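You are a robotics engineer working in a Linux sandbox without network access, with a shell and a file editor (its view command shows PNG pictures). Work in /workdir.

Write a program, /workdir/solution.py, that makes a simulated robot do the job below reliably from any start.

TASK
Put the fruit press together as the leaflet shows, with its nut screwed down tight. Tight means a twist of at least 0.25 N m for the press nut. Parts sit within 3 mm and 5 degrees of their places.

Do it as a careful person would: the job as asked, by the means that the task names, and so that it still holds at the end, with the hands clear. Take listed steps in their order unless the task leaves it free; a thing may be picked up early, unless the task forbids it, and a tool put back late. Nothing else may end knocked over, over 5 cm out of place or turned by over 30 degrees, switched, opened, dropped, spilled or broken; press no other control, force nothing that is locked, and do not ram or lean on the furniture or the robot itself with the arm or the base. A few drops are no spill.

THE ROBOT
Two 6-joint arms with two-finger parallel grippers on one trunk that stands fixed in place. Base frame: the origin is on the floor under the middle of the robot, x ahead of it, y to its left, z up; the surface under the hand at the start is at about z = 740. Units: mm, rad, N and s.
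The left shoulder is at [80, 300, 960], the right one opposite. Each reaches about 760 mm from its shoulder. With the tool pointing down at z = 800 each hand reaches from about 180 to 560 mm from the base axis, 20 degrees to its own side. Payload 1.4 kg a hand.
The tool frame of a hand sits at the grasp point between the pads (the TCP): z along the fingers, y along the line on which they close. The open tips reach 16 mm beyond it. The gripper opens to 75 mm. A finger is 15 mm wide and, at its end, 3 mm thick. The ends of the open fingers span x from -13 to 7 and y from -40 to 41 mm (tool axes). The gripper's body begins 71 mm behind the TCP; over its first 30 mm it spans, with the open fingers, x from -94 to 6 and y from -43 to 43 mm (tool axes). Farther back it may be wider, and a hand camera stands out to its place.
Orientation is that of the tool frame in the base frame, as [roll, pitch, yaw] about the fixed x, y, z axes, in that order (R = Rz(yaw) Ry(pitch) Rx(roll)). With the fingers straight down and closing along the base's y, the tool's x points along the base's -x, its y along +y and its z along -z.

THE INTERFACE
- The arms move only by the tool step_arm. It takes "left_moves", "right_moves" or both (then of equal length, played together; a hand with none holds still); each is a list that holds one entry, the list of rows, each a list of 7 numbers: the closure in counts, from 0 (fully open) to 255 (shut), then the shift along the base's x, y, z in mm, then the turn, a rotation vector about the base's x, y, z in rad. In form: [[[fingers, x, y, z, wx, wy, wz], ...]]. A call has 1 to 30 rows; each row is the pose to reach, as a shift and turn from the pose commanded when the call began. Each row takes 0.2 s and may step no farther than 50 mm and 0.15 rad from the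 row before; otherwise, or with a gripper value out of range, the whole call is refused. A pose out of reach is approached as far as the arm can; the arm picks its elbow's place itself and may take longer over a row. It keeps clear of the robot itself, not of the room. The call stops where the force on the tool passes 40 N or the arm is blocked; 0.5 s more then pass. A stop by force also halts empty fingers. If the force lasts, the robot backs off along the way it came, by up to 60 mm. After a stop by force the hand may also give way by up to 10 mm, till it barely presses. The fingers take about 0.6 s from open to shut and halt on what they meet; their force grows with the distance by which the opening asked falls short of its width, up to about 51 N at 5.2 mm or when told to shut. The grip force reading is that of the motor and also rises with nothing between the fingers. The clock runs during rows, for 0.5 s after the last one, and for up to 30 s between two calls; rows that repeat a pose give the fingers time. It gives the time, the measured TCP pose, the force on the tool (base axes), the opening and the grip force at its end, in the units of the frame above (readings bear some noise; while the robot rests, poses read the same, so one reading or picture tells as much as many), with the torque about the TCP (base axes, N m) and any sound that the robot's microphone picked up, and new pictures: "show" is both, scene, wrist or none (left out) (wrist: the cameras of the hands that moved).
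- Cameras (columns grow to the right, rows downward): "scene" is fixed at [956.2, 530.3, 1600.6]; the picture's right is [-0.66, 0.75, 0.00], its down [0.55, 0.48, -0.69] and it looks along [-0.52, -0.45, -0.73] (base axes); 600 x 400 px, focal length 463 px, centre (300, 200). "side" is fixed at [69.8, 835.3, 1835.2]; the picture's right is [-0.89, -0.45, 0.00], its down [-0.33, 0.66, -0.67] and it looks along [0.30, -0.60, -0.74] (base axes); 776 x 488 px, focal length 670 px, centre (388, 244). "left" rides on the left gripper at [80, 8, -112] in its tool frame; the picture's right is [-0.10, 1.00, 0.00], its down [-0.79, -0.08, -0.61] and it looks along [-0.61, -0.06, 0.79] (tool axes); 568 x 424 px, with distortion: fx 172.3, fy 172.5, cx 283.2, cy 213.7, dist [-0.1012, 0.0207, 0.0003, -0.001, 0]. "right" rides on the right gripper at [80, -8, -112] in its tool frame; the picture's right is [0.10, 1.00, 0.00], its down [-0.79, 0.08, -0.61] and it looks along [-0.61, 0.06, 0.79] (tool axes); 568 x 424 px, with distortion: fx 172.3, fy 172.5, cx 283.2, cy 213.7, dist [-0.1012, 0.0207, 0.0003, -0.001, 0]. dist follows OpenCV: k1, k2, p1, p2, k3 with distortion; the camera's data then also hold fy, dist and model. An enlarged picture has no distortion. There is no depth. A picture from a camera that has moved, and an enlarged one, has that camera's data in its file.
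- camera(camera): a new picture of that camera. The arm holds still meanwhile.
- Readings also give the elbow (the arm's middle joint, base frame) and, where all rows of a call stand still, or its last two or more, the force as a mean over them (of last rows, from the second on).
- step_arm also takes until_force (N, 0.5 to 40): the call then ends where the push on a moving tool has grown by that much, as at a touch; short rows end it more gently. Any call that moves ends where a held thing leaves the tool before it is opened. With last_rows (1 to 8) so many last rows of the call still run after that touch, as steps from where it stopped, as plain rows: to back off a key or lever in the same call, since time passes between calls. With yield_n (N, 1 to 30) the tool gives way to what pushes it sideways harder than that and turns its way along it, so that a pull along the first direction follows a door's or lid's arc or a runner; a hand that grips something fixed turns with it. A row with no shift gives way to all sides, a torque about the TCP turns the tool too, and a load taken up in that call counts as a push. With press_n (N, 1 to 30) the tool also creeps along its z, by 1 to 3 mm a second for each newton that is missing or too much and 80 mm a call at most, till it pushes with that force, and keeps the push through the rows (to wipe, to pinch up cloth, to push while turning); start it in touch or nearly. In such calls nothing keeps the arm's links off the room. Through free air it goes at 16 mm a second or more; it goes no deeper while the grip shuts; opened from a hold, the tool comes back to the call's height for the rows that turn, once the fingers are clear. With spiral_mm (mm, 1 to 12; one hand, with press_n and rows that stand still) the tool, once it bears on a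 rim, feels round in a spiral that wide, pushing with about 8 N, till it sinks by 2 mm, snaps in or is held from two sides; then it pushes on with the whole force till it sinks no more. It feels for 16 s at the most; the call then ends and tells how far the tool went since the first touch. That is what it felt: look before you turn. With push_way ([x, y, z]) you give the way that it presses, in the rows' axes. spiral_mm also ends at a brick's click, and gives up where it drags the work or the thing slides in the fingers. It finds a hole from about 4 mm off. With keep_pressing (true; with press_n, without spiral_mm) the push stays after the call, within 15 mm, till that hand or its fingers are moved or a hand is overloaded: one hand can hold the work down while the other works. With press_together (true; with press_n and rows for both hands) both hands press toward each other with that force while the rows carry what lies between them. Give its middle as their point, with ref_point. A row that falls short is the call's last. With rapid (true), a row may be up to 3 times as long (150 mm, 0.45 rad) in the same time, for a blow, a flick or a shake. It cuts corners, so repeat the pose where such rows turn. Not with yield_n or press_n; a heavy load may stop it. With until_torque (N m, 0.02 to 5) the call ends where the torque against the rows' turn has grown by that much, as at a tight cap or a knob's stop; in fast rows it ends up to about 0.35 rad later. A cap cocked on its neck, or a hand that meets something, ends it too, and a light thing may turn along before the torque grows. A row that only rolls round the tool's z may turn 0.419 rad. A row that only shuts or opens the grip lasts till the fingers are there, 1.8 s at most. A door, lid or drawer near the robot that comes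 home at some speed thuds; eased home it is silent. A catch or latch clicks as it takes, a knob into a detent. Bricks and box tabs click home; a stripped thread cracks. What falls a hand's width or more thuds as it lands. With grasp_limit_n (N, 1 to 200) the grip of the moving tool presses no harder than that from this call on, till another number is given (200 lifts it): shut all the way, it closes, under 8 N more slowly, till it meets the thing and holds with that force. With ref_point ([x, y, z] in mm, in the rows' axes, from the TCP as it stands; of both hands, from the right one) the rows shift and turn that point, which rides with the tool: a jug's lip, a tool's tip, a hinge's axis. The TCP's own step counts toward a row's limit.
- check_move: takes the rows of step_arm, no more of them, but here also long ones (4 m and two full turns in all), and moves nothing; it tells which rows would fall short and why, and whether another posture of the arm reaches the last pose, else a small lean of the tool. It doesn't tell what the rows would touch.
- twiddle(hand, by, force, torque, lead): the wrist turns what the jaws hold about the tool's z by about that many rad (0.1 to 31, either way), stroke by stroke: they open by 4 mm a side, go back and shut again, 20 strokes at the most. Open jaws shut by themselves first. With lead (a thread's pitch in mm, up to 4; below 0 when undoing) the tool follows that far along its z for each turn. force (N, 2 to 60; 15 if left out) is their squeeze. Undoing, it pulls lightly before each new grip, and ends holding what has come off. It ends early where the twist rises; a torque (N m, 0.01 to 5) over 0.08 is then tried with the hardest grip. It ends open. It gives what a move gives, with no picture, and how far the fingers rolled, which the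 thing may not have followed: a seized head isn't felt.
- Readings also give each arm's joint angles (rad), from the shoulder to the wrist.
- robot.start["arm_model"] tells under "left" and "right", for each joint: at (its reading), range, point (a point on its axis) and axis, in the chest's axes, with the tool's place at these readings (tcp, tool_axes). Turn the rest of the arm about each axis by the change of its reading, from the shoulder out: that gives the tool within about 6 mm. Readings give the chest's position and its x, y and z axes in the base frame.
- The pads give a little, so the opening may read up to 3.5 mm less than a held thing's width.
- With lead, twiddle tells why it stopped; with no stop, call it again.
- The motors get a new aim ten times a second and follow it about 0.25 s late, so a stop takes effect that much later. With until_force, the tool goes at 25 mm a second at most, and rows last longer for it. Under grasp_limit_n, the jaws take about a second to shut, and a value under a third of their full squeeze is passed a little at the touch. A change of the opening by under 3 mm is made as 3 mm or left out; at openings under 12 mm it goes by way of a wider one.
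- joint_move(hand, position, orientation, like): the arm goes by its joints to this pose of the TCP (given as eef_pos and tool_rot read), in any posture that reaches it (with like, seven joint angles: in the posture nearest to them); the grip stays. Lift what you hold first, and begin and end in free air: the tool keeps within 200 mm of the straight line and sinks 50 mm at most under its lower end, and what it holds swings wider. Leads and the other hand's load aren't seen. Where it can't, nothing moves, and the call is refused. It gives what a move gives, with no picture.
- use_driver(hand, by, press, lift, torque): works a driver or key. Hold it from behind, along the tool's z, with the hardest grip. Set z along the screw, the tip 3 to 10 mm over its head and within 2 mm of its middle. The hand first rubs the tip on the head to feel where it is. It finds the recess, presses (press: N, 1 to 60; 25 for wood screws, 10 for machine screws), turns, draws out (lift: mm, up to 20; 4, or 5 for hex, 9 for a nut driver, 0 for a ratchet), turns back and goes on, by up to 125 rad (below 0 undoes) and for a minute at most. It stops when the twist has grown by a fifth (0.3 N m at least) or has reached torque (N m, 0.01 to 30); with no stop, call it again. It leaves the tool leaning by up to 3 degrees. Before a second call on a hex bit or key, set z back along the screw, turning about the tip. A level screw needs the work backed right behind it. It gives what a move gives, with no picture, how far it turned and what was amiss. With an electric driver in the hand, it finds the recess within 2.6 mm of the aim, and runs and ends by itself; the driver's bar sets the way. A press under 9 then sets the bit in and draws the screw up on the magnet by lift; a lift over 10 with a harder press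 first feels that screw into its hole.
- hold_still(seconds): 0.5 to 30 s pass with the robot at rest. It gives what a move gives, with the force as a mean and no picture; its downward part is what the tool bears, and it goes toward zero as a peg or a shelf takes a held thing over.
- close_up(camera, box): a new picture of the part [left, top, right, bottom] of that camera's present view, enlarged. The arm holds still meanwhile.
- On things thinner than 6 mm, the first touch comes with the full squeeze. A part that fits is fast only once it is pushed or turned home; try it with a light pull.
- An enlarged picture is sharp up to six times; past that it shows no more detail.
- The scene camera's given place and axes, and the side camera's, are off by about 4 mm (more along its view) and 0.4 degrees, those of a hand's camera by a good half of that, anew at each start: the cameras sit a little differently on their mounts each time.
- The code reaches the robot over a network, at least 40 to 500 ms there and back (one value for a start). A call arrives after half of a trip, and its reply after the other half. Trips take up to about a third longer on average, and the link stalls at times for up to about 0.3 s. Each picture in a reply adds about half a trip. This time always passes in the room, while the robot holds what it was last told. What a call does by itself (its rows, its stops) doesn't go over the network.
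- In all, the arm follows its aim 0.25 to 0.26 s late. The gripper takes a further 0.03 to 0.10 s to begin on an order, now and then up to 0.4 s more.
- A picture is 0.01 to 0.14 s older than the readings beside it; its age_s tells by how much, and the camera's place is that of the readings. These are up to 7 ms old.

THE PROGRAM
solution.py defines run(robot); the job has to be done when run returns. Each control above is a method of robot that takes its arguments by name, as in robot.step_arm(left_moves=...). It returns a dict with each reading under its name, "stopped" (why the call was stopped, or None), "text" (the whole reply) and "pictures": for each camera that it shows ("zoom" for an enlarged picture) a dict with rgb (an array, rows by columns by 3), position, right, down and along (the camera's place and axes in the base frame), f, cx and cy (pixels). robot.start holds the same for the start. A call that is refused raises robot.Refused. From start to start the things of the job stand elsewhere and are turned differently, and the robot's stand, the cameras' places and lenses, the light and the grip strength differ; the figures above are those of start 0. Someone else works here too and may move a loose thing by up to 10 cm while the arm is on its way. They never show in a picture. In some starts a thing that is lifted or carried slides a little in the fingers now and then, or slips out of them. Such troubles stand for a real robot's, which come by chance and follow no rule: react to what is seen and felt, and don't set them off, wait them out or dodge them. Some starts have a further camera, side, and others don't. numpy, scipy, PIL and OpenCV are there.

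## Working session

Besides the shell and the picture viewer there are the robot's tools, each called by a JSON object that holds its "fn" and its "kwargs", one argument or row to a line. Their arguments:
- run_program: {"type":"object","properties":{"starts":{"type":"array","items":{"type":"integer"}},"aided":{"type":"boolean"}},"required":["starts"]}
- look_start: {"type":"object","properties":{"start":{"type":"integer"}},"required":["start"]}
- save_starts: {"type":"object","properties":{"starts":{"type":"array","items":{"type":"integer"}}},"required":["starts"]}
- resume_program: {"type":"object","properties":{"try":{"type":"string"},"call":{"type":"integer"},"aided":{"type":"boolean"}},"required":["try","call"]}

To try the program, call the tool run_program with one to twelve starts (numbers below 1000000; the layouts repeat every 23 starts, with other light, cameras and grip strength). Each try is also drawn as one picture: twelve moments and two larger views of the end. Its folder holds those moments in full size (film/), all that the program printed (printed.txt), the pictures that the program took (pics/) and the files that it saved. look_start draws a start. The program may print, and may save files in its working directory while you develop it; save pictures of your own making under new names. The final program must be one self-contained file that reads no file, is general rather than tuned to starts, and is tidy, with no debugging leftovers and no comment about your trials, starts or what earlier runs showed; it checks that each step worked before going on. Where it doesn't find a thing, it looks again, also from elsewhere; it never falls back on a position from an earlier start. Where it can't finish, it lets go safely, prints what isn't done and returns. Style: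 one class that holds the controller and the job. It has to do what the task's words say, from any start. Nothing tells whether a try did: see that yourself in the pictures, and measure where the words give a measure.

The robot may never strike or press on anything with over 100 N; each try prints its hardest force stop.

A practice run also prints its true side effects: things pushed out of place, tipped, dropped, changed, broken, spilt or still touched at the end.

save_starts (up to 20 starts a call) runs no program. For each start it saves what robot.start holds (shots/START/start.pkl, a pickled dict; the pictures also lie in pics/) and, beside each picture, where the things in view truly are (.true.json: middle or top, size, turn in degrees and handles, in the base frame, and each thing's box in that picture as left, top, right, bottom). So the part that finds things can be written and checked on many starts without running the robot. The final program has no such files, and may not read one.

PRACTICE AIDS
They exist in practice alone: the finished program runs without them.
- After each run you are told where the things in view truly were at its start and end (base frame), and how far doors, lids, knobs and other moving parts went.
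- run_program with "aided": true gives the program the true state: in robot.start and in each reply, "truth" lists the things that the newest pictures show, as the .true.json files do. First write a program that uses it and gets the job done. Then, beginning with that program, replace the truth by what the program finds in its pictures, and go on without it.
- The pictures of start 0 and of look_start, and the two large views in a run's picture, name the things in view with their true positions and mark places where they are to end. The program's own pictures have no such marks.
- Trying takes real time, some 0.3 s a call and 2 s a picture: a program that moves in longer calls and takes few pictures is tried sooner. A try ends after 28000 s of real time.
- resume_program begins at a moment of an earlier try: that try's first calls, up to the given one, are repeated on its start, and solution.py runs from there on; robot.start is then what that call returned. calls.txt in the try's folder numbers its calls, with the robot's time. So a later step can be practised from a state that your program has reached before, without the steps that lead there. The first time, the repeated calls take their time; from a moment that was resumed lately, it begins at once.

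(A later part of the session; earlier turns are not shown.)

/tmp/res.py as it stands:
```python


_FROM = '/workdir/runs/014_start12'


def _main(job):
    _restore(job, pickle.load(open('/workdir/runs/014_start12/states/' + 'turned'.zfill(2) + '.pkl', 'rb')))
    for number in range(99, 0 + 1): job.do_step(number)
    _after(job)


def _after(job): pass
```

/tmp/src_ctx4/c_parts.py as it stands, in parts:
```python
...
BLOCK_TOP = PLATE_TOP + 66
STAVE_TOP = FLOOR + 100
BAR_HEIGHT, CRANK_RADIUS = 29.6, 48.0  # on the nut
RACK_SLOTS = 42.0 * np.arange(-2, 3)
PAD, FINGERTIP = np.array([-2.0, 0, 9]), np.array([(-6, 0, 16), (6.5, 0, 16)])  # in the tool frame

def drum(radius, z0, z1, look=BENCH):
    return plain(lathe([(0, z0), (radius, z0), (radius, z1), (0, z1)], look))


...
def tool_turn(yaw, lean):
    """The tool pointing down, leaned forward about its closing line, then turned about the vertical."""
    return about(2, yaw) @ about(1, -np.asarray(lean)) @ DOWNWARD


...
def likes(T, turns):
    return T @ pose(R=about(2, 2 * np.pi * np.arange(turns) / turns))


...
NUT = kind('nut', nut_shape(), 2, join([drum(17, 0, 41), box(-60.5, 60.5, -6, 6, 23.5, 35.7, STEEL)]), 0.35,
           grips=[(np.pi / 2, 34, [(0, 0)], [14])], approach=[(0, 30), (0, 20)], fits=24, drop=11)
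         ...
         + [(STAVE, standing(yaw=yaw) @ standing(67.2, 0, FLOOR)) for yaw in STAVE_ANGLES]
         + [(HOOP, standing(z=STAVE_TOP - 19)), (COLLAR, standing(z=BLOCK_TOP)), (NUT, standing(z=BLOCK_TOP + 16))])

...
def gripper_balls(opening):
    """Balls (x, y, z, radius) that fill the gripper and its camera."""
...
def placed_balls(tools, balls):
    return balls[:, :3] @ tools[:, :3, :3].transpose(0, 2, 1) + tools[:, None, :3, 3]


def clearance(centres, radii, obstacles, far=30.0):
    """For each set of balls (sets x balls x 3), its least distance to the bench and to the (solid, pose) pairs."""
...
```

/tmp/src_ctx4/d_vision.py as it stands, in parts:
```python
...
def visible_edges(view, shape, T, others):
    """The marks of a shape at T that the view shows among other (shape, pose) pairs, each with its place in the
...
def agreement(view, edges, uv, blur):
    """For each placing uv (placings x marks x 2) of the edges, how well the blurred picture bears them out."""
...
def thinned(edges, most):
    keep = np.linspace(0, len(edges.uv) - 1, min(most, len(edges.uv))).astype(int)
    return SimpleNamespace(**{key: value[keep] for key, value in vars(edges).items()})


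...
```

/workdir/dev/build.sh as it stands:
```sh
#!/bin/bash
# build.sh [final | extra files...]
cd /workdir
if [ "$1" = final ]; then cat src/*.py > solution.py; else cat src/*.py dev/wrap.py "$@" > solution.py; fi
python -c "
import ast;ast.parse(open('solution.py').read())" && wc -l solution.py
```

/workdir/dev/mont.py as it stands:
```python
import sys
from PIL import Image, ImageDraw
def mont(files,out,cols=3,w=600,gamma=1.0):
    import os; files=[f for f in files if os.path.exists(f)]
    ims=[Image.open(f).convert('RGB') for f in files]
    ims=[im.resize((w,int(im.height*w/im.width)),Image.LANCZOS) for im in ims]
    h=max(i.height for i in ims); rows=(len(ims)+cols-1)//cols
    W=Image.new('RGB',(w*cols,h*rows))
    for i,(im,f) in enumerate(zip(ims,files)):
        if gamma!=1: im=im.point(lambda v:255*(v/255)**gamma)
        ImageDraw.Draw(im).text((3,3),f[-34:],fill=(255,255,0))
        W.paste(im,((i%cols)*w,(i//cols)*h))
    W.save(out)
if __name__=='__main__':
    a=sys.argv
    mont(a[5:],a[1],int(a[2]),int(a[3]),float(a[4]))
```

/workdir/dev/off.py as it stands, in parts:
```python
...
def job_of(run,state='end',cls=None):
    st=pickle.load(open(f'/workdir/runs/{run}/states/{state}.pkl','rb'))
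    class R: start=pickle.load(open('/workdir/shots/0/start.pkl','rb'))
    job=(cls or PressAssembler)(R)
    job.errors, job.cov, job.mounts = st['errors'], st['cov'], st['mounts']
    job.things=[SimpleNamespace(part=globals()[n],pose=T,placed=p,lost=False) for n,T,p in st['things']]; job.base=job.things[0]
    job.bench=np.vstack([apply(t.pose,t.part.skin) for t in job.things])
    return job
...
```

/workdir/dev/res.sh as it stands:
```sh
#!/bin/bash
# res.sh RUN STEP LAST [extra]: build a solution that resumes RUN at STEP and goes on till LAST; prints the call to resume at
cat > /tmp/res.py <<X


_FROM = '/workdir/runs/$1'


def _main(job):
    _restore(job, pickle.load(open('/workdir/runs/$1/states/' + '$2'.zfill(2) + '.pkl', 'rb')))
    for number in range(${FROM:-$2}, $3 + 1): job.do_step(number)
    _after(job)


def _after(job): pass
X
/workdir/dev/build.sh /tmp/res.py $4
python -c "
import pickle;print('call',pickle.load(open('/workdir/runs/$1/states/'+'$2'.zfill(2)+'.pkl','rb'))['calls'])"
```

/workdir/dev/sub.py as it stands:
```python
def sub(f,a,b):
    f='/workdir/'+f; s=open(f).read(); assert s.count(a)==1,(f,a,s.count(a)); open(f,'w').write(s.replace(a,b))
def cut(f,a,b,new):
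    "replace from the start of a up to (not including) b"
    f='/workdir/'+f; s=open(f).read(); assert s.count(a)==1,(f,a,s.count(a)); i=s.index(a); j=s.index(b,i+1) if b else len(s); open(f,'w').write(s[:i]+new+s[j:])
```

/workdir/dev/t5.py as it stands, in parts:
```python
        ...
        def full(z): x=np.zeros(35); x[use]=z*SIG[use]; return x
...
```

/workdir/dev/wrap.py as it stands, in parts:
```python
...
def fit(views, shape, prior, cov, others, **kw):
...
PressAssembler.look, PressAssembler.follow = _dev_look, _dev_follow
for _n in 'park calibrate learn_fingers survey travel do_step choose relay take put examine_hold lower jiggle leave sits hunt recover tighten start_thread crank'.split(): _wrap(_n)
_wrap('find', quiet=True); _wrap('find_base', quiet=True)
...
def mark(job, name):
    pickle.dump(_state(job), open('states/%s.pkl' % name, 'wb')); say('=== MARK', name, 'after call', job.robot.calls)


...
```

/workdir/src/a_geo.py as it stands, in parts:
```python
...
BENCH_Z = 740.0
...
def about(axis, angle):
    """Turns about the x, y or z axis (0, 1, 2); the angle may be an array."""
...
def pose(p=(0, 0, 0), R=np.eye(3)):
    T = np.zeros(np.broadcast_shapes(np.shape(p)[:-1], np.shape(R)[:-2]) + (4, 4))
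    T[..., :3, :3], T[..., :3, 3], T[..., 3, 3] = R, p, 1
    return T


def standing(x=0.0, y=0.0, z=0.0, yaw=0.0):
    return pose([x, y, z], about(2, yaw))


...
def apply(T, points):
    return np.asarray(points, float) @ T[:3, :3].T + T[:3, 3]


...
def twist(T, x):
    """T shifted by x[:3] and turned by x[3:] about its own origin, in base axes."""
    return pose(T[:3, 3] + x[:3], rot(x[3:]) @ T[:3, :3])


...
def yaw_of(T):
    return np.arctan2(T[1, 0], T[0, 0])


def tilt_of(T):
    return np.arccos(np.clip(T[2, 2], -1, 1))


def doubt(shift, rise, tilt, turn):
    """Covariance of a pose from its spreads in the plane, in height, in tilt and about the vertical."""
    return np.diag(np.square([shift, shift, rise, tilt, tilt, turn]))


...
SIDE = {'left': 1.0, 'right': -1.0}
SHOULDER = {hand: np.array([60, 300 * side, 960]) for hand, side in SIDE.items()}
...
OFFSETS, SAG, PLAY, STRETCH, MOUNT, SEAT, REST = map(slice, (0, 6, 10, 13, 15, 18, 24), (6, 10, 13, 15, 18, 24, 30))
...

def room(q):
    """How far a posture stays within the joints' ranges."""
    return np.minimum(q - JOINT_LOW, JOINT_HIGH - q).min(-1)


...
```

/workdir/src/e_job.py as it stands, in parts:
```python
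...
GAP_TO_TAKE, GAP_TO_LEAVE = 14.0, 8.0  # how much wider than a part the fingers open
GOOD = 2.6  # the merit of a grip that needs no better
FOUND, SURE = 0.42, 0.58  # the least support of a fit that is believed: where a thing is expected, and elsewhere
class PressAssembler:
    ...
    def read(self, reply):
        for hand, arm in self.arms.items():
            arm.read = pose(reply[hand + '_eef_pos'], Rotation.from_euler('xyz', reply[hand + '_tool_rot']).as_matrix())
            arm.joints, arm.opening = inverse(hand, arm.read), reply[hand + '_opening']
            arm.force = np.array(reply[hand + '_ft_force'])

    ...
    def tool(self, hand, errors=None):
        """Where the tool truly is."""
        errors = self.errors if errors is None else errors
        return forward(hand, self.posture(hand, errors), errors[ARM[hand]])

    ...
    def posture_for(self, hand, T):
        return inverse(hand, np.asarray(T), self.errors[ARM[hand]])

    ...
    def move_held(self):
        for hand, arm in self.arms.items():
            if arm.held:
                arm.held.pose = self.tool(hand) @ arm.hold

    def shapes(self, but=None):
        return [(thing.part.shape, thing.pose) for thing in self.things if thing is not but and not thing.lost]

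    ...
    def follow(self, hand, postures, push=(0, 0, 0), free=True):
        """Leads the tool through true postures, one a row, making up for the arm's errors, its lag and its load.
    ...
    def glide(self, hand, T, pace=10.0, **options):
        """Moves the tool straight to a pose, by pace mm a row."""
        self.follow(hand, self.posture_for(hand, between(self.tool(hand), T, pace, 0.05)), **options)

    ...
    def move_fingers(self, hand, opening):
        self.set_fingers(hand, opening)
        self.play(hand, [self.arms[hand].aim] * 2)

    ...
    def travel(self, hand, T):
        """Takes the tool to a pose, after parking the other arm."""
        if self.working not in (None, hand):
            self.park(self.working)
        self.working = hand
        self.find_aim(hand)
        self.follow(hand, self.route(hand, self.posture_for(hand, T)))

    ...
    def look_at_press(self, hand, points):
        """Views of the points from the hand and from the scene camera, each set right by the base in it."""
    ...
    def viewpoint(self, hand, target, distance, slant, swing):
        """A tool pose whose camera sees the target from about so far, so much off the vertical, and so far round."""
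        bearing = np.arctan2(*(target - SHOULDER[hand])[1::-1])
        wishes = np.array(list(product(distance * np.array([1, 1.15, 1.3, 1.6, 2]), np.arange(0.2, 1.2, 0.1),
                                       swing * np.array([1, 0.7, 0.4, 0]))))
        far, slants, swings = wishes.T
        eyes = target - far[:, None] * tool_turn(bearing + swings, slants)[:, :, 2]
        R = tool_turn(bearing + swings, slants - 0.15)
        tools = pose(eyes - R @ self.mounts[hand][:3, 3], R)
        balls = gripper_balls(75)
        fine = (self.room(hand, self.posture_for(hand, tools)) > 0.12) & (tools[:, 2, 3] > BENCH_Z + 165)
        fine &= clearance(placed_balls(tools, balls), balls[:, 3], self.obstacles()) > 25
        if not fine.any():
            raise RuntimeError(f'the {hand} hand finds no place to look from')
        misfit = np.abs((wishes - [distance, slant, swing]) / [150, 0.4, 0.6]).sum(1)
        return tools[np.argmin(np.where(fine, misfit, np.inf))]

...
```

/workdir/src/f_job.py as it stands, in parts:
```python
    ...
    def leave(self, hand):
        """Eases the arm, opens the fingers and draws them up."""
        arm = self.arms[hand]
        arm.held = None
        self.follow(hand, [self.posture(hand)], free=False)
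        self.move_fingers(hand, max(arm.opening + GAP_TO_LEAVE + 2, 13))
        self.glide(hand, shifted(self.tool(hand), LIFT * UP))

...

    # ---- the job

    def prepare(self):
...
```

```bash
cd /workdir && grep -v "fit BASE\|travel\|fit NUT" runs/017_start12/log.txt | cut -c1-150 | awk 'NR<45 || /NUT|MARK/'; cd runs/017_start12/fits; python /workdir/dev/mont.py /workdir/pics/m012.png 4 480 1.0 001_BASE.jpg 003_BASE.jpg 005_BASE.jpg 007_BASE.jpg 009_BASE.jpg 011_BASE.jpg 013_BASE.jpg 014_BASE.jpg
```

```text
   0.0     0  leave left
 799.5     2   . call 420 l 1 miss [-0.12 -0.52  0.52] F [ 5.4 -2.3  2.5] open 33.7
 802.9     5   . call 422 l 4 miss [-1.36  1.5  -5.22] F [-4.5  2.7 -1.3] open 43.5
 806.8     8   . call 423 l 14 miss [-1.85 -0.55 -2.28] F [0.6 0.5 1.1] open 43.5
 808.6    10  === MARK left after call 424
 808.6    14  NUT [0.1 0.1 161.8 y-86.9 t0.3] 0.6991641031598546
 813.7    18   . call 427 l 9 miss [-1.31  0.74 -2.54] F [ 3.1 -2.6  1.4] open 0.0
 815.3    19  . call 428 l 3 miss [-1.4   0.54 -3.66] F [-0.7  0.2  0.2] open 0.0
 817.0    20  . call 429 l 3 miss [-4.34  1.79 -6.38] F [-5.4  3.6 -1.2] open 0.0
 817.0    20  lag 3.9 M [0.0, -0.09, 0.04]
 818.5    22  . call 430 l 3 miss [-5.06  1.88 -6.89] F [-4.   1.4 -0.7] open 0.0
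 818.5    22  lag 5.5 M [0.01, -0.01, 0.01]
 820.1    24  . call 431 l 3 miss [-5.45  1.97 -7.2 ] F [-4.4  2.8 -1.4] open 0.0
 820.1    24  lag 5.5 M [-0.02, -0.04, 0.0]
 821.7    25  . call 432 l 3 miss [-4.8   2.95 -6.89] F [-4.1  3.2 -1.4] open 0.0
 821.7    25  lag 4.4 M [-0.06, -0.04, -0.05]
 823.3    27  . call 433 l 3 miss [-1.87  5.34 -6.29] F [-4.9  4.9 -1.6] open 0.0
 823.3    27  lag 5.1 M [-0.01, -0.02, -0.02]
 824.9    28  . call 434 l 3 miss [ 2.62  9.51 -5.7 ] F [-5.4  5.5 -0.4] open 0.0
 824.9    28  lag 10.1 M [-0.05, -0.03, -0.06]
 826.2    29  . call 435 l 1 miss [-0.01  2.72 -4.93] F [-3.1  1.2 -1.9] open 0.0
 828.1    31  . call 436 l 4 miss [ 0.98  0.01 -3.76] F [ 1.8 -1.   0.4] open 0.0
 828.1    35  NUT [0.3 -0.7 161.6 y-31.7 t0.4] 0.7324605819950896
 833.6    38   . call 439 l 12 miss [-1.23 -0.45 -0.4 ] F [ 2.3 -2.1 -0.1] open 0.0
 835.5    39  . call 440 l 4 miss [-1.36  1.1  -0.84] F [ 1.2 -0.7  1. ] open 0.0
 837.1    40  . call 441 l 3 miss [-2.69 -1.1  -2.41] F [ 4.1 -3.6  0.9] open 0.0
 837.1    40  lag 2.1 M [0.03, 0.04, 0.06]
 838.7    42  . call 442 l 3 miss [-5.11 -1.95 -3.13] F [-4.   1.4 -1.9] open 0.0
 838.7    42  lag 5.2 M [-0.05, 0.0, 0.02]
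 840.4    45  . call 443 l 3 miss [-3.34 -0.1  -3.88] F [-4.4  1.  -0.8] open 0.0
 840.4    45  lag 3.4 M [-0.02, -0.03, 0.04]
 841.9    46  . call 444 l 3 miss [-4.09 -0.52 -4.62] F [-3.9  2.4 -0.2] open 0.0
 841.9    46  lag 3.8 M [-0.02, -0.04, 0.01]
 843.5    48  . call 445 l 3 miss [-3.25  1.71 -5.06] F [-5.6  3.8 -0.6] open 0.0
 843.5    48  lag 3.6 M [-0.02, -0.03, -0.05]
 845.1    50  . call 446 l 3 miss [-4.63  4.29 -5.38] F [-7.   5.5 -1.4] open 0.0
 845.1    50  lag 5.6 M [-0.05, -0.08, -0.04]
 846.7    52  . call 447 l 3 miss [-1.2   5.59 -4.6 ] F [-4.2  5.3 -1. ] open 0.0
 846.7    52  lag 5.4 M [-0.03, 0.02, -0.05]
 848.3    54  . call 448 l 3 miss [ 2.71  9.32 -4.09] F [-2.4  3.7  1.4] open 0.0
 848.3    54  lag 9.9 M [0.01, 0.04, -0.05]
 849.5    55  . call 449 l 1 miss [ 1.61  3.53 -1.74] F [-3.1  2.7 -1. ] open 0.0
 851.3    57  . call 450 l 4 miss [ 0.22  1.12 -1.52] F [-3.9  3.1 -2. ] open 0.0
 851.3    61  NUT [-0.0 -0.2 159.6 y-31.6 t0.4] 0.7320471384092895
 874.6    86  NUT [-0.2 -0.4 158.7 y-32.4 t0.5] 0.7400997372561166
 897.9   114  NUT [-0.1 0.1 158.0 y-31.8 t0.7] 0.741515815487364
 921.6   142  NUT [0.0 0.4 156.9 y-32.4 t0.7] 0.7279029698517905
 945.1   169  NUT [-0.2 -0.5 156.5 y-30.6 t0.3] 0.7491465009563101
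```

View /workdir/pics/m012.png

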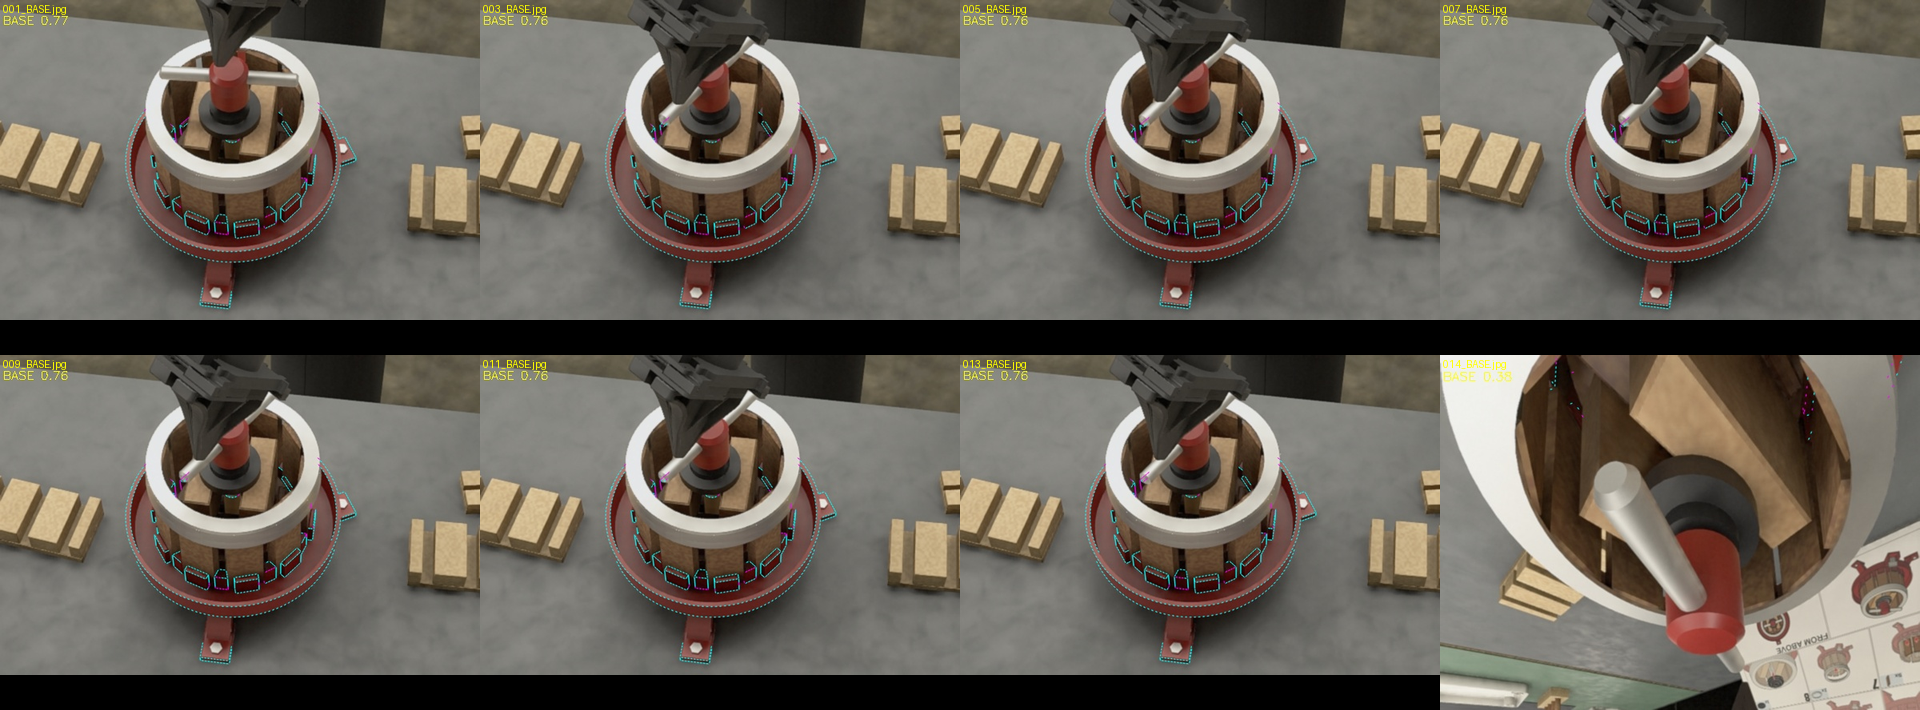

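```bash
cd /workdir
python - <<'E'
exec(open('/workdir/dev/sub.py').read())
A='src/a_geo.py'; C='src/c_parts.py'; J='src/e_job.py'; F='src/f_job.py'
sub(A,'def room(q):','''def bearing_of(hand, point):
    return np.arctan2(*(point - SHOULDER[hand])[1::-1])


def room(q):''')
sub(J,"bearing = np.arctan2(*(target - SHOULDER[hand])[1::-1])","bearing = bearing_of(hand, target)")
sub(F,'''    # ---- the job
''','''    # ---- screwing the nut down

    def crank_poses(self, hand, nut, lean, angles, rise=0.0):
        """The tool with its fingertips at the nut's bar, by those angles round from the side that faces away from it."""
        centre = np.r_[self.base.pose[:2, 3], nut.pose[2, 3] + BAR_HEIGHT - 8 + rise]
        bearing = bearing_of(hand, centre)
        R = tool_turn(bearing + 0.35 * (np.minimum(angles, np.pi) - np.pi / 2), lean)
        return pose(centre + CRANK_RADIUS * about(2, bearing + angles)[..., 0] - R @ TIP, R)

    def crank_angle(self, hand):
        centre = self.base.pose[:3, 3]
        way = apply(self.tool(hand), TIP) - centre
        return (np.arctan2(way[1], way[0]) - bearing_of(hand, centre) + 1.2) % (2 * np.pi) - 1.2

    def choose_crank(self, nut):
        """The hand and the lean that serve best to push the bar round."""
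        balls, obstacles = gripper_balls(0), self.obstacles(nut) + [(drum(17, 0, 41), nut.pose)]

        def merit(option):
            tools = np.vstack([self.crank_poses(option[0], nut, option[1], np.linspace(0.1, 4.4, 15), rise) for rise in (-12, 30)])
            spare = self.room(option[0], self.posture_for(option[0], tools)).min()
            clear = clearance(placed_balls(tools, balls), balls[:, 3], obstacles).min()
            return min(spare / 0.2, 1) + min(clear / 5, 1) - 0.5 * option[1]

        return max(product(SIDE, np.arange(0.6, 1.25, 0.05)), key=merit)

    def strain(self, hand, nut, lean):
        """Leans the fingertips on the bar harder and harder. Tells whether it stands the full twist."""
        for share in (0.5, 0.8, 1, 1):
            angle = self.crank_angle(hand)
            way = about(2, bearing_of(hand, self.base.pose[:3, 3]) + angle - np.pi / 2)[:, 0]
            self.follow(hand, self.posture_for(hand, self.crank_poses(hand, nut, lean, np.full(2, angle))),
                        push=share * TWIST / CRANK_RADIUS * way, free=False)
            if angle - self.crank_angle(hand) > 0.3:
                return False
        return angle - self.crank_angle(hand) < 0.06 and -self.arms[hand].force @ way * CRANK_RADIUS > TWIST / 2

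    def crank(self, hand, nut, lean):
        """Pushes the bar on by about half a turn. Tells whether the nut has become tight."""
        def sweep(angles, rise=0.0):
            return self.posture_for(hand, self.crank_poses(hand, nut, lean, angles, rise))

        angle = (yaw_of(nut.pose) - bearing_of(hand, nut.pose[:3, 3]) - 0.6) % np.pi + 1.2
        self.travel(hand, self.crank_poses(hand, nut, lean, angle, 32))
        self.glide(hand, self.crank_poses(hand, nut, lean, angle))
        step = 0.7 if nut.pose[2, 3] < BENCH_Z + NUT_SEAT + 3 else 2.0
        tight = False
        while angle > 0.15 and not tight:
            start, angle = angle, max(angle - step, 0.1)
            self.follow(hand, sweep(np.linspace(start, angle, int((start - angle) / 0.25) + 2)[1:]), free=False)
            if self.crank_angle(hand) > angle + 0.3:
                tight = self.strain(hand, nut, lean)
                angle = self.crank_angle(hand)
        angle = self.crank_angle(hand) + 0.15
        self.follow(hand, [sweep(angle)] * 2 + [sweep(angle, rise) for rise in (11, 22, 32)], free=False)

        return tight

    def look_at_nut(self, hand, nut):
        """Measures the height of the nut on the spindle and the turn of its bar."""
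        centre = np.r_[self.base.pose[:2, 3], nut.pose[2, 3]]
        views = self.look_at_press(hand, centre + drum(62, -5, 45).corners[0])
        others = self.shapes(nut)
        seen = [[(view, thinned(visible_edges(view, NUT.shape, T, others), 150)) for view in views]
                for T in likes(pose(centre), 48)[:24]]
        turn = np.argmax([sum(agreement(view, e, e.uv[None], 4)[0] for view, e in both if len(e.uv)) for both in seen])
        found = fit(views, NUT.shape, standing(*centre, turn * np.pi / 24), doubt(1, 2, 0.02, 0.1), others)
        nut.pose = found.pose
        if found.support < FOUND or np.linalg.norm(nut.pose[:2, 3] - centre[:2]) > 4 or tilt_of(nut.pose) > 0.12:
            nut.lost, nut.placed = found.support < FOUND, False
            raise RuntimeError('the nut is not on the spindle')

    def tighten(self, nut):
        """Cranks the nut down till it has twice stood the full twist."""
        hand, lean = self.choose_crank(nut)
        self.travel(hand, self.crank_poses(hand, nut, lean, np.pi / 2, 45))
        self.move_fingers(hand, 0)
        self.look_at_nut(hand, nut)
        proofs = 0
        for _ in range(24):
            proofs = proofs + 1 if self.crank(hand, nut, lean) else 0
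            self.look_at_nut(hand, nut)
            if proofs >= 2 and nut.pose[2, 3] < BENCH_Z + NUT_SEAT + 3:
                return
        raise RuntimeError('the nut does not come tight')

    # ---- the job
''')
sub(C,"BAR_HEIGHT, CRANK_RADIUS = 29.6, 48.0  # on the nut\n","NUT_SEAT = BLOCK_TOP + 16\nBAR_HEIGHT, CRANK_RADIUS = 29.6, 48.0  # on the nut\n")
sub(C,"PAD, FINGERTIP = np.array([-2.0, 0, 9]), np.array([(-6, 0, 16), (6.5, 0, 16)])  # in the tool frame","PAD, TIP = np.array([-2.0, 0, 9]), np.array([0.0, 0, 15])  # in the tool frame\nFINGERTIP = np.array([(-6, 0, 16), (6.5, 0, 16)])")
sub(C,"(NUT, standing(z=BLOCK_TOP + 16))","(NUT, standing(z=NUT_SEAT))")
sub(J,"GOOD = 2.6","TWIST = 600.0  # N mm, put on the nut: well over what counts as tight, as the joints' friction takes its share\nGOOD = 2.6")
sub('dev/wrap.py',"tighten start_thread crank'","tighten strain crank choose_crank'")
E
cat > dev/x4.py <<'E'
def _after(self):
    global TWIST
    hand = 'left'; self.move_held()
    nut = self.arms[hand].held
    self.leave(hand)
    self.tighten(nut)
    mark(self, 'tight')
    hand, lean = self.choose_crank(nut)
    for TWIST in (900, 1200):
        self.crank(hand, nut, lean); self.look_at_nut(hand, nut)
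E
FROM=99 dev/res.sh 014_start12 turned 0 dev/x4.py
python - <<'E'
exec(open('/workdir/dev/off.py').read())
job=job_of('017_start12')
nut=[t for t in job.things if t.part is NUT][0]
for x,y in ((520,-50),(571,0),(560,-40),(510,-150),(440,362)):
    S=pose([x-job.base.pose[0,3],y-job.base.pose[1,3],0])
    for t in job.things: t.pose=S@t.pose
    nut.pose[2,3]=902
    hand,lean=job.choose_crank(nut)
    balls, obstacles = gripper_balls(0), job.obstacles(nut) + [(drum(17, 0, 41), nut.pose)]
    for rise in (-12,0,30):
        tools=job.crank_poses(hand,nut,lean,np.linspace(.1,4.4,8),rise)
        print(x,y,hand,'%.2f'%lean,rise,job.room(hand,job.posture_for(hand,tools)),clearance(placed_balls(tools,balls),balls[:,3],obstacles))
E
```

```text
1717 solution.py
call 419
520 -50 right 0.70 -12 [0.5  0.69 0.91 1.1  1.1  0.99 0.93 0.86] [-1.98  5.34 14.84 18.25 18.51 18.02 17.7  17.65]
520 -50 right 0.70 0 [0.45 0.65 0.88 1.06 1.05 0.94 0.89 0.82] [ 3.72  8.8  17.48 20.67 22.86 23.84 25.15 23.2 ]
520 -50 right 0.70 30 [0.29 0.53 0.77 0.95 0.94 0.83 0.78 0.7 ] [17.09 19.65 24.78 26.88 25.89 25.83 25.33 25.13]
571 0 left 0.90 -12 [0.45 0.67 0.91 1.1  1.18 1.01 0.98 0.83] [-5.43  5.07 15.65 18.54 18.43 18.06 17.56 17.11]
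571 0 left 0.90 0 [0.4  0.64 0.88 1.07 1.16 1.01 0.98 0.8 ] [-0.21  7.96 18.78 23.82 27.63 26.21 26.79 26.25]
571 0 left 0.90 30 [0.26 0.53 0.8  0.99 1.08 0.99 0.89 0.7 ] [15.44 18.85 24.44 27.14 27.74 26.39 26.96 26.33]
560 -40 right 0.85 -12 [0.46 0.68 0.92 1.11 1.19 0.99 0.95 0.84] [-3.54  5.15 15.03 18.37 17.9  17.4  17.07 17.02]
560 -40 right 0.85 0 [0.41 0.64 0.88 1.08 1.16 0.99 0.95 0.81] [ 0.75  8.33 17.98 23.11 26.35 26.22 25.78 25.79]
560 -40 right 0.85 30 [0.26 0.53 0.79 0.99 1.08 0.99 0.9  0.71] [16.29 19.36 24.91 27.48 26.53 26.36 25.79 25.73]
510 -150 right 0.60 -12 [0.71 0.85 0.94 1.   1.   0.9  0.86 0.8 ] [ 0.02  4.77 12.91 16.18 17.92 18.62 18.23 17.39]
510 -150 right 0.60 0 [0.66 0.8  0.9  0.96 0.95 0.86 0.81 0.76] [ 6.18 11.13 16.63 20.14 20.29 20.8  22.44 19.64]
510 -150 right 0.60 30 [0.53 0.68 0.79 0.85 0.84 0.74 0.7  0.64] [18.01 21.   24.64 25.91 25.59 24.82 25.04 24.45]
440 362 left 0.60 -12 [1.02 1.09 1.03 0.9  0.83 0.86 0.92 0.98] [-0.4   4.8  13.03 16.39 18.02 18.15 18.32 17.37]
440 362 left 0.60 0 [0.97 1.04 1.06 0.94 0.87 0.9  0.95 0.93] [ 6.2  11.16 16.65 20.24 20.34 20.16 21.98 19.48]
440 362 left 0.60 30 [0.86 0.92 0.97 0.99 0.95 0.86 0.83 0.81] [18.04 21.04 24.6  26.41 25.36 24.78 25.18 23.85]
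```

```bash
cd /workdir && python - <<'E'
exec(open('/workdir/dev/sub.py').read())
F='src/f_job.py'
sub(F,"np.linspace(0.1, 4.4, 15), rise) for rise in (-12, 30)])","np.linspace(0.35, 4.5, 15), rise) for rise in (-4, 30)])")
sub(F,"nut.pose[:3, 3]) - 0.6) % np.pi + 1.2","nut.pose[:3, 3]) - 0.8) % np.pi + 1.4")
sub(F,"while angle > 0.15 and not tight:","while angle > 0.4 and not tight:")
sub(F,"max(angle - step, 0.1)","max(angle - step, 0.35)")
sub(F,"+ 1.2) % (2 * np.pi) - 1.2","+ 0.8) % (2 * np.pi) - 0.8")
sub(F,"for rise in (11, 22, 32)], free=False)\n\n","for rise in (11, 22, 32)], free=False)\n")
E
FROM=99 dev/res.sh 014_start12 turned 0 dev/x4.py
```

```text
1716 solution.py
call 419
```

{"fn": "resume_program", "kwargs": {
  "try": "014_start12",
  "call": 419
}}

```text
start 12: the program ran to its end; ended at 1079 s after 144 calls; force stops 0; side effects: none; picture: runs/018_start12/film.png
truly, at the start (base frame, mm): oak stave middle [509.0, 307.0, 798.0], turned -89.0 degrees; oak stave middle [510.0, 265.0, 798.0], turned -89.0 degrees; oak stave middle [511.0, 223.0, 798.0], turned -89.0 degrees; oak stave middle [511.0, 181.0, 798.0], turned -89.0 degrees; oak stave middle [512.0, 139.0, 798.0], turned -89.0 degrees; oak stave middle [527.0, -209.0, 798.0], turned -98.0 degrees; oak stave middle [522.0, -250.0, 798.0], turned -98.0 degrees; oak stave middle [516.0, -292.0, 798.0], turned -98.0 degrees; oak stave middle [510.0, -334.0, 798.0], turned -98.0 degrees; oak stave middle [505.0, -375.0, 798.0], turned -98.0 degrees; steel hoop middle [660.0, 284.0, 751.0], turned -100.0 degrees; half plate middle [377.0, -245.0, 761.0], turned -95.0 degrees; press block middle [651.0, -243.0, 773.0], turned -91.0 degrees; half plate middle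 [394.0, -399.0, 761.0], turned -118.0 degrees; press block middle [644.0, -338.0, 773.0], turned -93.0 degrees; thrust collar middle [384.0, 94.0, 748.0], turned -81.0 degrees
truly, at the end (base frame, mm): oak stave middle [457.0, -71.0, 835.0], turned -162.0 degrees; oak stave middle [520.0, 17.0, 835.0], turned -90.0 degrees; oak stave middle [584.0, -30.0, 835.0], turned -162.0 degrees; oak stave middle [456.0, -29.0, 835.0], turned 162.0 degrees; oak stave middle [559.0, 3.0, 835.0], turned -126.0 degrees; oak stave middle [481.0, -104.0, 835.0], turned -126.0 degrees; oak stave middle [481.0, 4.0, 835.0], turned -54.0 degrees; oak stave middle [520.0, -116.0, 835.0], turned -90.0 degrees; oak stave middle [559.0, -103.0, 835.0], turned -54.0 degrees; oak stave middle [584.0, -70.0, 835.0], turned -18.0 degrees; steel hoop middle [519.0, -48.0, 877.0], turned -124.0 degrees; half plate middle [490.0, -49.0, 806.0], turned 90.0 degrees; press block middle [520.0, -25.0, 840.0], turned -90.0 degrees; half plate middle [550.0, -50.0, 806.0], turned -90.0 degrees; press block middle [520.0, -75.0, 840.0], turned -91.0 degrees; thrust collar middle [520.0, -51.0, 881.0], turned -35.0 degrees
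```

```bash
cd /workdir && grep -v "fit BASE\|travel" runs/018_start12/log.txt | cut -c1-150 | awk '/fit NUT|ROBOT|MARK|strain|->|TROUBLE/' | head -40; grep -v "fit BASE\|travel" runs/018_start12/log.txt | cut -c1-150 | tail -75
```

```text
 802.9     5    -> (right 0.70)
 816.8    21   fit NUT (v1 v2) sup 0.69 n 329 [-0.3 -0.5 -0.6 | -0.7 0.0 -3.4] [522.1 -50.7 901.6 y94.1 t0.7] 
 827.1    29    -> False
 827.1    33   fit NUT (v3 v4) sup 0.68 n 328 [0.1 -0.3 -0.2 | 0.1 -0.1 -3.6] [522.5 -50.4 901.5 y41.4 t0.2] 
 842.3    46    -> False
 842.3    49   fit NUT (v5 v6) sup 0.68 n 336 [0.0 -0.5 -0.4 | 0.2 0.1 -1.8] [522.5 -50.6 901.1 y43.2 t0.2] 
 857.1    62    -> False
 857.1    65   fit NUT (v7 v8) sup 0.69 n 325 [0.0 -0.3 -1.0 | 0.2 0.1 -1.8] [522.6 -50.4 900.0 y43.2 t0.2] 
 872.5    79    -> False
 872.5    82   fit NUT (v9 v10) sup 0.68 n 324 [-0.3 -0.5 -1.2 | 0.2 0.3 4.0] [522.3 -50.6 898.8 y41.5 t0.4] 
 887.7    95    -> False
 887.7    99   fit NUT (v11 v12) sup 0.69 n 326 [-0.2 -0.4 -0.9 | 0.2 0.3 -0.6] [522.4 -50.4 897.9 y44.4 t0.4] 
 903.0   111    -> False
 903.0   115   fit NUT (v13 v14) sup 0.69 n 325 [-0.3 -0.2 -1.2 | 0.2 0.3 3.8] [522.3 -50.2 896.7 y41.3 t0.3] 
 918.1   127    -> False
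 918.1   131   fit NUT (v15 v16) sup 0.68 n 319 [-0.3 -0.3 -0.7 | 0.2 0.4 -3.0] [522.4 -50.3 895.9 y42.0 t0.4] 
 933.0   144    -> False
 933.0   148   fit NUT (v17 v18) sup 0.70 n 324 [-0.3 -0.2 -1.3 | 0.2 0.3 -2.7] [522.4 -50.2 894.6 y42.3 t0.4] 
 948.1   160    -> False
 948.1   164   fit NUT (v19 v20) sup 0.69 n 325 [-0.3 -0.3 -0.8 | 0.1 0.3 -2.1] [522.4 -50.3 893.9 y42.9 t0.4] 
 963.3   177    -> False
 963.3   180   fit NUT (v21 v22) sup 0.70 n 324 [-0.4 -0.3 -0.8 | 0.2 0.5 3.1] [522.4 -50.2 893.1 y40.6 t0.5] 
 982.1   200    -> False
 982.1   204   fit NUT (v23 v24) sup 0.70 n 330 [-0.3 -0.3 -1.1 | 0.1 0.3 -2.3] [522.5 -50.3 892.0 y42.7 t0.3] 
1001.0   225    -> False
1001.0   228   fit NUT (v25 v26) sup 0.71 n 336 [-0.4 -0.3 -1.6 | 0.3 0.1 -2.4] [522.3 -50.3 890.4 y42.6 t0.3] 
1016.7   244    strain right nut[522.3 -50.3 890.4 y42.6 t0.3] 0.70
1022.5   254     -> .
1024.9   257    -> .
1024.9   261   fit NUT (v27 v28) sup 0.66 n 339 [0.1 -0.1 -0.1 | 0.2 -0.1 -0.5] [522.9 -50.0 890.3 y67.0 t0.2] 
1034.0   268    strain right nut[522.9 -50.0 890.3 y67.0 t0.2] 0.70
1039.7   277     -> .
1042.2   281    -> .
1042.2   284   fit NUT (v29 v30) sup 0.73 n 303 [0.1 -0.2 -0.3 | -0.1 -0.3 -2.9] [522.9 -50.2 890.0 y64.6 t0.3] 
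1042.2   284  === MARK tight after call 542
1042.2   284   -> (right 0.65)
1050.4   290   strain right nut[522.9 -50.2 890.0 y64.6 t0.3] 0.65
1056.1   300    -> .
1058.7   304   -> .
1058.7   307  fit NUT (v31 v32) sup 0.72 n 287 [-0.3 -0.4 0.0 | -0.3 0.1 -2.4] [522.5 -50.3 890.0 y57.6 t0.4] 
 982.1   200    -> False
 982.1   204   fit NUT (v23 v24) sup 0.70 n 330 [-0.3 -0.3 -1.1 | 0.1 0.3 -2.3] [522.5 -50.3 892.0 y42.7 t0.3] 
 982.1   204   crank right nut[522.5 -50.3 892.0 y42.7 t0.3] 0.70
 988.1   208     . call 508 r 14 miss [ 0.79 -0.46  1.56] F [2.3 1.1 1.2] open 0.0
 989.9   209    . call 509 r 4 miss [-0.19 -0.23 -1.14] F [-1.2 -0.6  0.4] open 0.0
 991.5   211    . call 510 r 3 miss [ 2.88 -3.26 -0.77] F [3.7 0.4 0.6] open 0.0
 993.1   213    . call 511 r 3 miss [ 0.71 -2.8  -0.39] F [-0.8 -0.8  0. ] open 0.0
 994.7   216    . call 512 r 3 miss [-1.34 -2.84 -1.44] F [ 0.2 -1.9  1.1] open 0.0
 996.2   218    . call 513 r 3 miss [-3.27 -2.3  -2.43] F [-4.5 -3.  -0.6] open 0.0
 997.8   220    . call 514 r 3 miss [-6.36  0.9  -3.46] F [-7.8 -3.7 -0.4] open 0.0
 999.0   222    . call 515 r 1 miss [-5.25  1.86 -3.35] F [-4.9 -2.6 -0.8] open 0.0
1001.0   225    . call 516 r 5 miss [ 0.14 -3.01  0.13] F [-4.1 -2.2 -1.6] open 0.0
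1001.0   225    -> False
1001.0   228   fit NUT (v25 v26) sup 0.71 n 336 [-0.4 -0.3 -1.6 | 0.3 0.1 -2.4] [522.3 -50.3 890.4 y42.6 t0.3] 
1001.0   228   crank right nut[522.3 -50.3 890.4 y42.6 t0.3] 0.70
1006.8   232     . call 519 r 13 miss [ 0.56 -0.47  2.61] F [3.  1.1 0.3] open 0.0
1008.6   233    . call 520 r 4 miss [-1.51 -0.07 -3.54] F [-4.1 -0.9 -0.9] open 0.0
1010.3   234    . call 521 r 3 miss [ 4.01 -3.31  1.13] F [ 3.8 -0.7  0.8] open 0.0
1011.8   237    . call 522 r 3 miss [ 1.79 -3.86  1.3 ] F [-0.2 -1.6 -0.2] open 0.0
1013.5   239    . call 523 r 3 miss [-2.16 -2.74 -0.99] F [-1.9 -2.2  0.8] open 0.0
1015.0   241    . call 524 r 3 miss [-4.71 -2.47 -1.57] F [-3.2 -3.5  0.1] open 0.0
1016.7   244    . call 525 r 3 miss [-22.69   5.01  -1.22] F [-4.7  1.9  6. ] open 0.0
1016.7   244    strain right nut[522.3 -50.3 890.4 y42.6 t0.3] 0.70
1018.3   247     . call 526 r 2 miss [ 1.23 -3.6  -0.63] F [-3.3  2.2 -0.3] open 0.0
1019.7   249     . call 527 r 2 miss [ 1.92 -3.79 -1.14] F [-9.9 -0.9 -0.1] open 0.0
1021.1   251     . call 528 r 2 miss [ 2.89 -4.38 -1.26] F [-16.4  -2.4  -1.4] open 0.0
1022.5   254     . call 529 r 2 miss [-0.64 -3.94 -1.1 ] F [-13.6  -0.1  -0.1] open 0.0
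1022.5   254     -> .
1024.9   257    . call 530 r 5 miss [-1.21  0.56 -3.39] F [ 1.1 -0.5 -1. ] open 0.0
1024.9   257    -> .
1024.9   261   fit NUT (v27 v28) sup 0.66 n 339 [0.1 -0.1 -0.1 | 0.2 -0.1 -0.5] [522.9 -50.0 890.3 y67.0 t0.2] 
1024.9   261   crank right nut[522.9 -50.0 890.3 y67.0 t0.2] 0.70
1030.6   265     . call 533 r 12 miss [ 0.98 -1.03  2.64] F [2.6 0.  0.4] open 0.0
1032.4   266    . call 534 r 4 miss [ 0.08 -0.11  0.31] F [-0.5 -0.7 -0.2] open 0.0
1034.0   268    . call 535 r 3 miss [14.13 -6.46  1.03] F [ 6.6  0.8 -0.6] open 0.0
1034.0   268    strain right nut[522.9 -50.0 890.3 y67.0 t0.2] 0.70
1035.6   271     . call 536 r 2 miss [-2.75 -1.97 -0.09] F [ 3.3 -1.4 -0.5] open 0.0
1037.0   273     . call 537 r 2 miss [-3.06 -1.78 -0.35] F [10.7 -1.9  0.2] open 0.0
1038.4   275     . call 538 r 2 miss [-2.98 -1.45 -0.39] F [12.2 -5.   0.6] open 0.0
1039.7   277     . call 539 r 2 miss [-1.01 -1.76 -0.4 ] F [12.6 -4.5 -0.3] open 0.0
1039.7   277     -> .
1042.2   281    . call 540 r 5 miss [ 0.45 -1.33 -0.96] F [-1.7 -0.4 -2.2] open 0.0
1042.2   281    -> .
1042.2   284   fit NUT (v29 v30) sup 0.73 n 303 [0.1 -0.2 -0.3 | -0.1 -0.3 -2.9] [522.9 -50.2 890.0 y64.6 t0.3] 
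1042.2   284  === MARK tight after call 542
1042.2   284  choose_crank nut[522.9 -50.2 890.0 y64.6 t0.3]
1042.2   284   -> (right 0.65)
1042.2   284  crank right nut[522.9 -50.2 890.0 y64.6 t0.3] 0.65
1046.8   287    . call 543 r 6 miss [-0.41  1.63  0.74] F [ 0.9 -0.5  0.5] open 0.0
1048.6   289   . call 544 r 4 miss [0.24 0.39 0.98] F [0.4 0.2 0.5] open 0.0
1050.4   290   . call 545 r 3 miss [13.19 -7.01 -1.28] F [ 0.9 -2.4 -1.7] open 0.0
1050.4   290   strain right nut[522.9 -50.2 890.0 y64.6 t0.3] 0.65
1051.9   293    . call 546 r 2 miss [-5.09 -1.65 -2.3 ] F [ 7.  -3.2  0.2] open 0.0
1053.3   295    . call 547 r 2 miss [-4.58 -1.38 -2.02] F [15.8 -5.7  0.5] open 0.0
1054.7   297    . call 548 r 2 miss [-6.37 -0.03 -2.21] F [17.8 -8.5  0.4] open 0.0
1056.1   300    . call 549 r 2 miss [-2.04 -1.81 -1.92] F [ 18.3 -10.8   1.6] open 0.0
1056.1   300    -> .
1058.7   304   . call 550 r 5 miss [ 0.08 -1.64 -2.97] F [ 0.1 -1.2 -1.7] open 0.0
1058.7   304   -> .
1058.7   307  fit NUT (v31 v32) sup 0.72 n 287 [-0.3 -0.4 0.0 | -0.3 0.1 -2.4] [522.5 -50.3 890.0 y57.6 t0.4] 
1058.7   307  crank right nut[522.5 -50.3 890.0 y57.6 t0.4] 0.65
1062.9   310    . call 553 r 5 miss [ 1.23 -0.96  1.97] F [-2.8  0.   0.3] open 0.0
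1064.7   312   . call 554 r 4 miss [-1.51 -0.09 -0.77] F [-2.4 -0.5  0.1] open 0.0
1066.3   313   . call 555 r 3 miss [11.58 -7.61 -0.77] F [ 5.6 -0.6 -0.8] open 0.0
1067.8   316   . call 556 r 3 miss [ 28.81 -35.27   0.13] F [ 7.3 -5.7 -0.9] open 0.0
1067.8   316   strain right nut[522.5 -50.3 890.0 y57.6 t0.4] 0.65
1069.6   318    . call 557 r 2 miss [-5.63 -0.39 -2.7 ] F [10.4 -3.7  2.8] open 0.0
1071.2   321    . call 558 r 2 miss [-4.57 -0.28 -2.68] F [18.4 -9.6 -1.9] open 0.0
1072.6   323    . call 559 r 2 miss [-5.09  0.03 -2.68] F [ 22.4 -13.9   0.4] open 0.0
1074.0   326    . call 560 r 2 miss [-1.99 -1.41 -2.06] F [ 21.7 -16.8  -2. ] open 0.0
1074.0   326    -> .
1076.8   330   . call 561 r 5 miss [ 0.77 -2.35 -3.18] F [-0.8 -0.5 -1.6] open 0.0
1076.8   330   -> .
1076.8   333  fit NUT (v33 v34) sup 0.71 n 284 [-0.5 -0.3 -0.0 | -0.1 0.3 1.7] [522.4 -50.2 890.0 y54.2 t0.3] 
1076.8   333  END cpu 17
```

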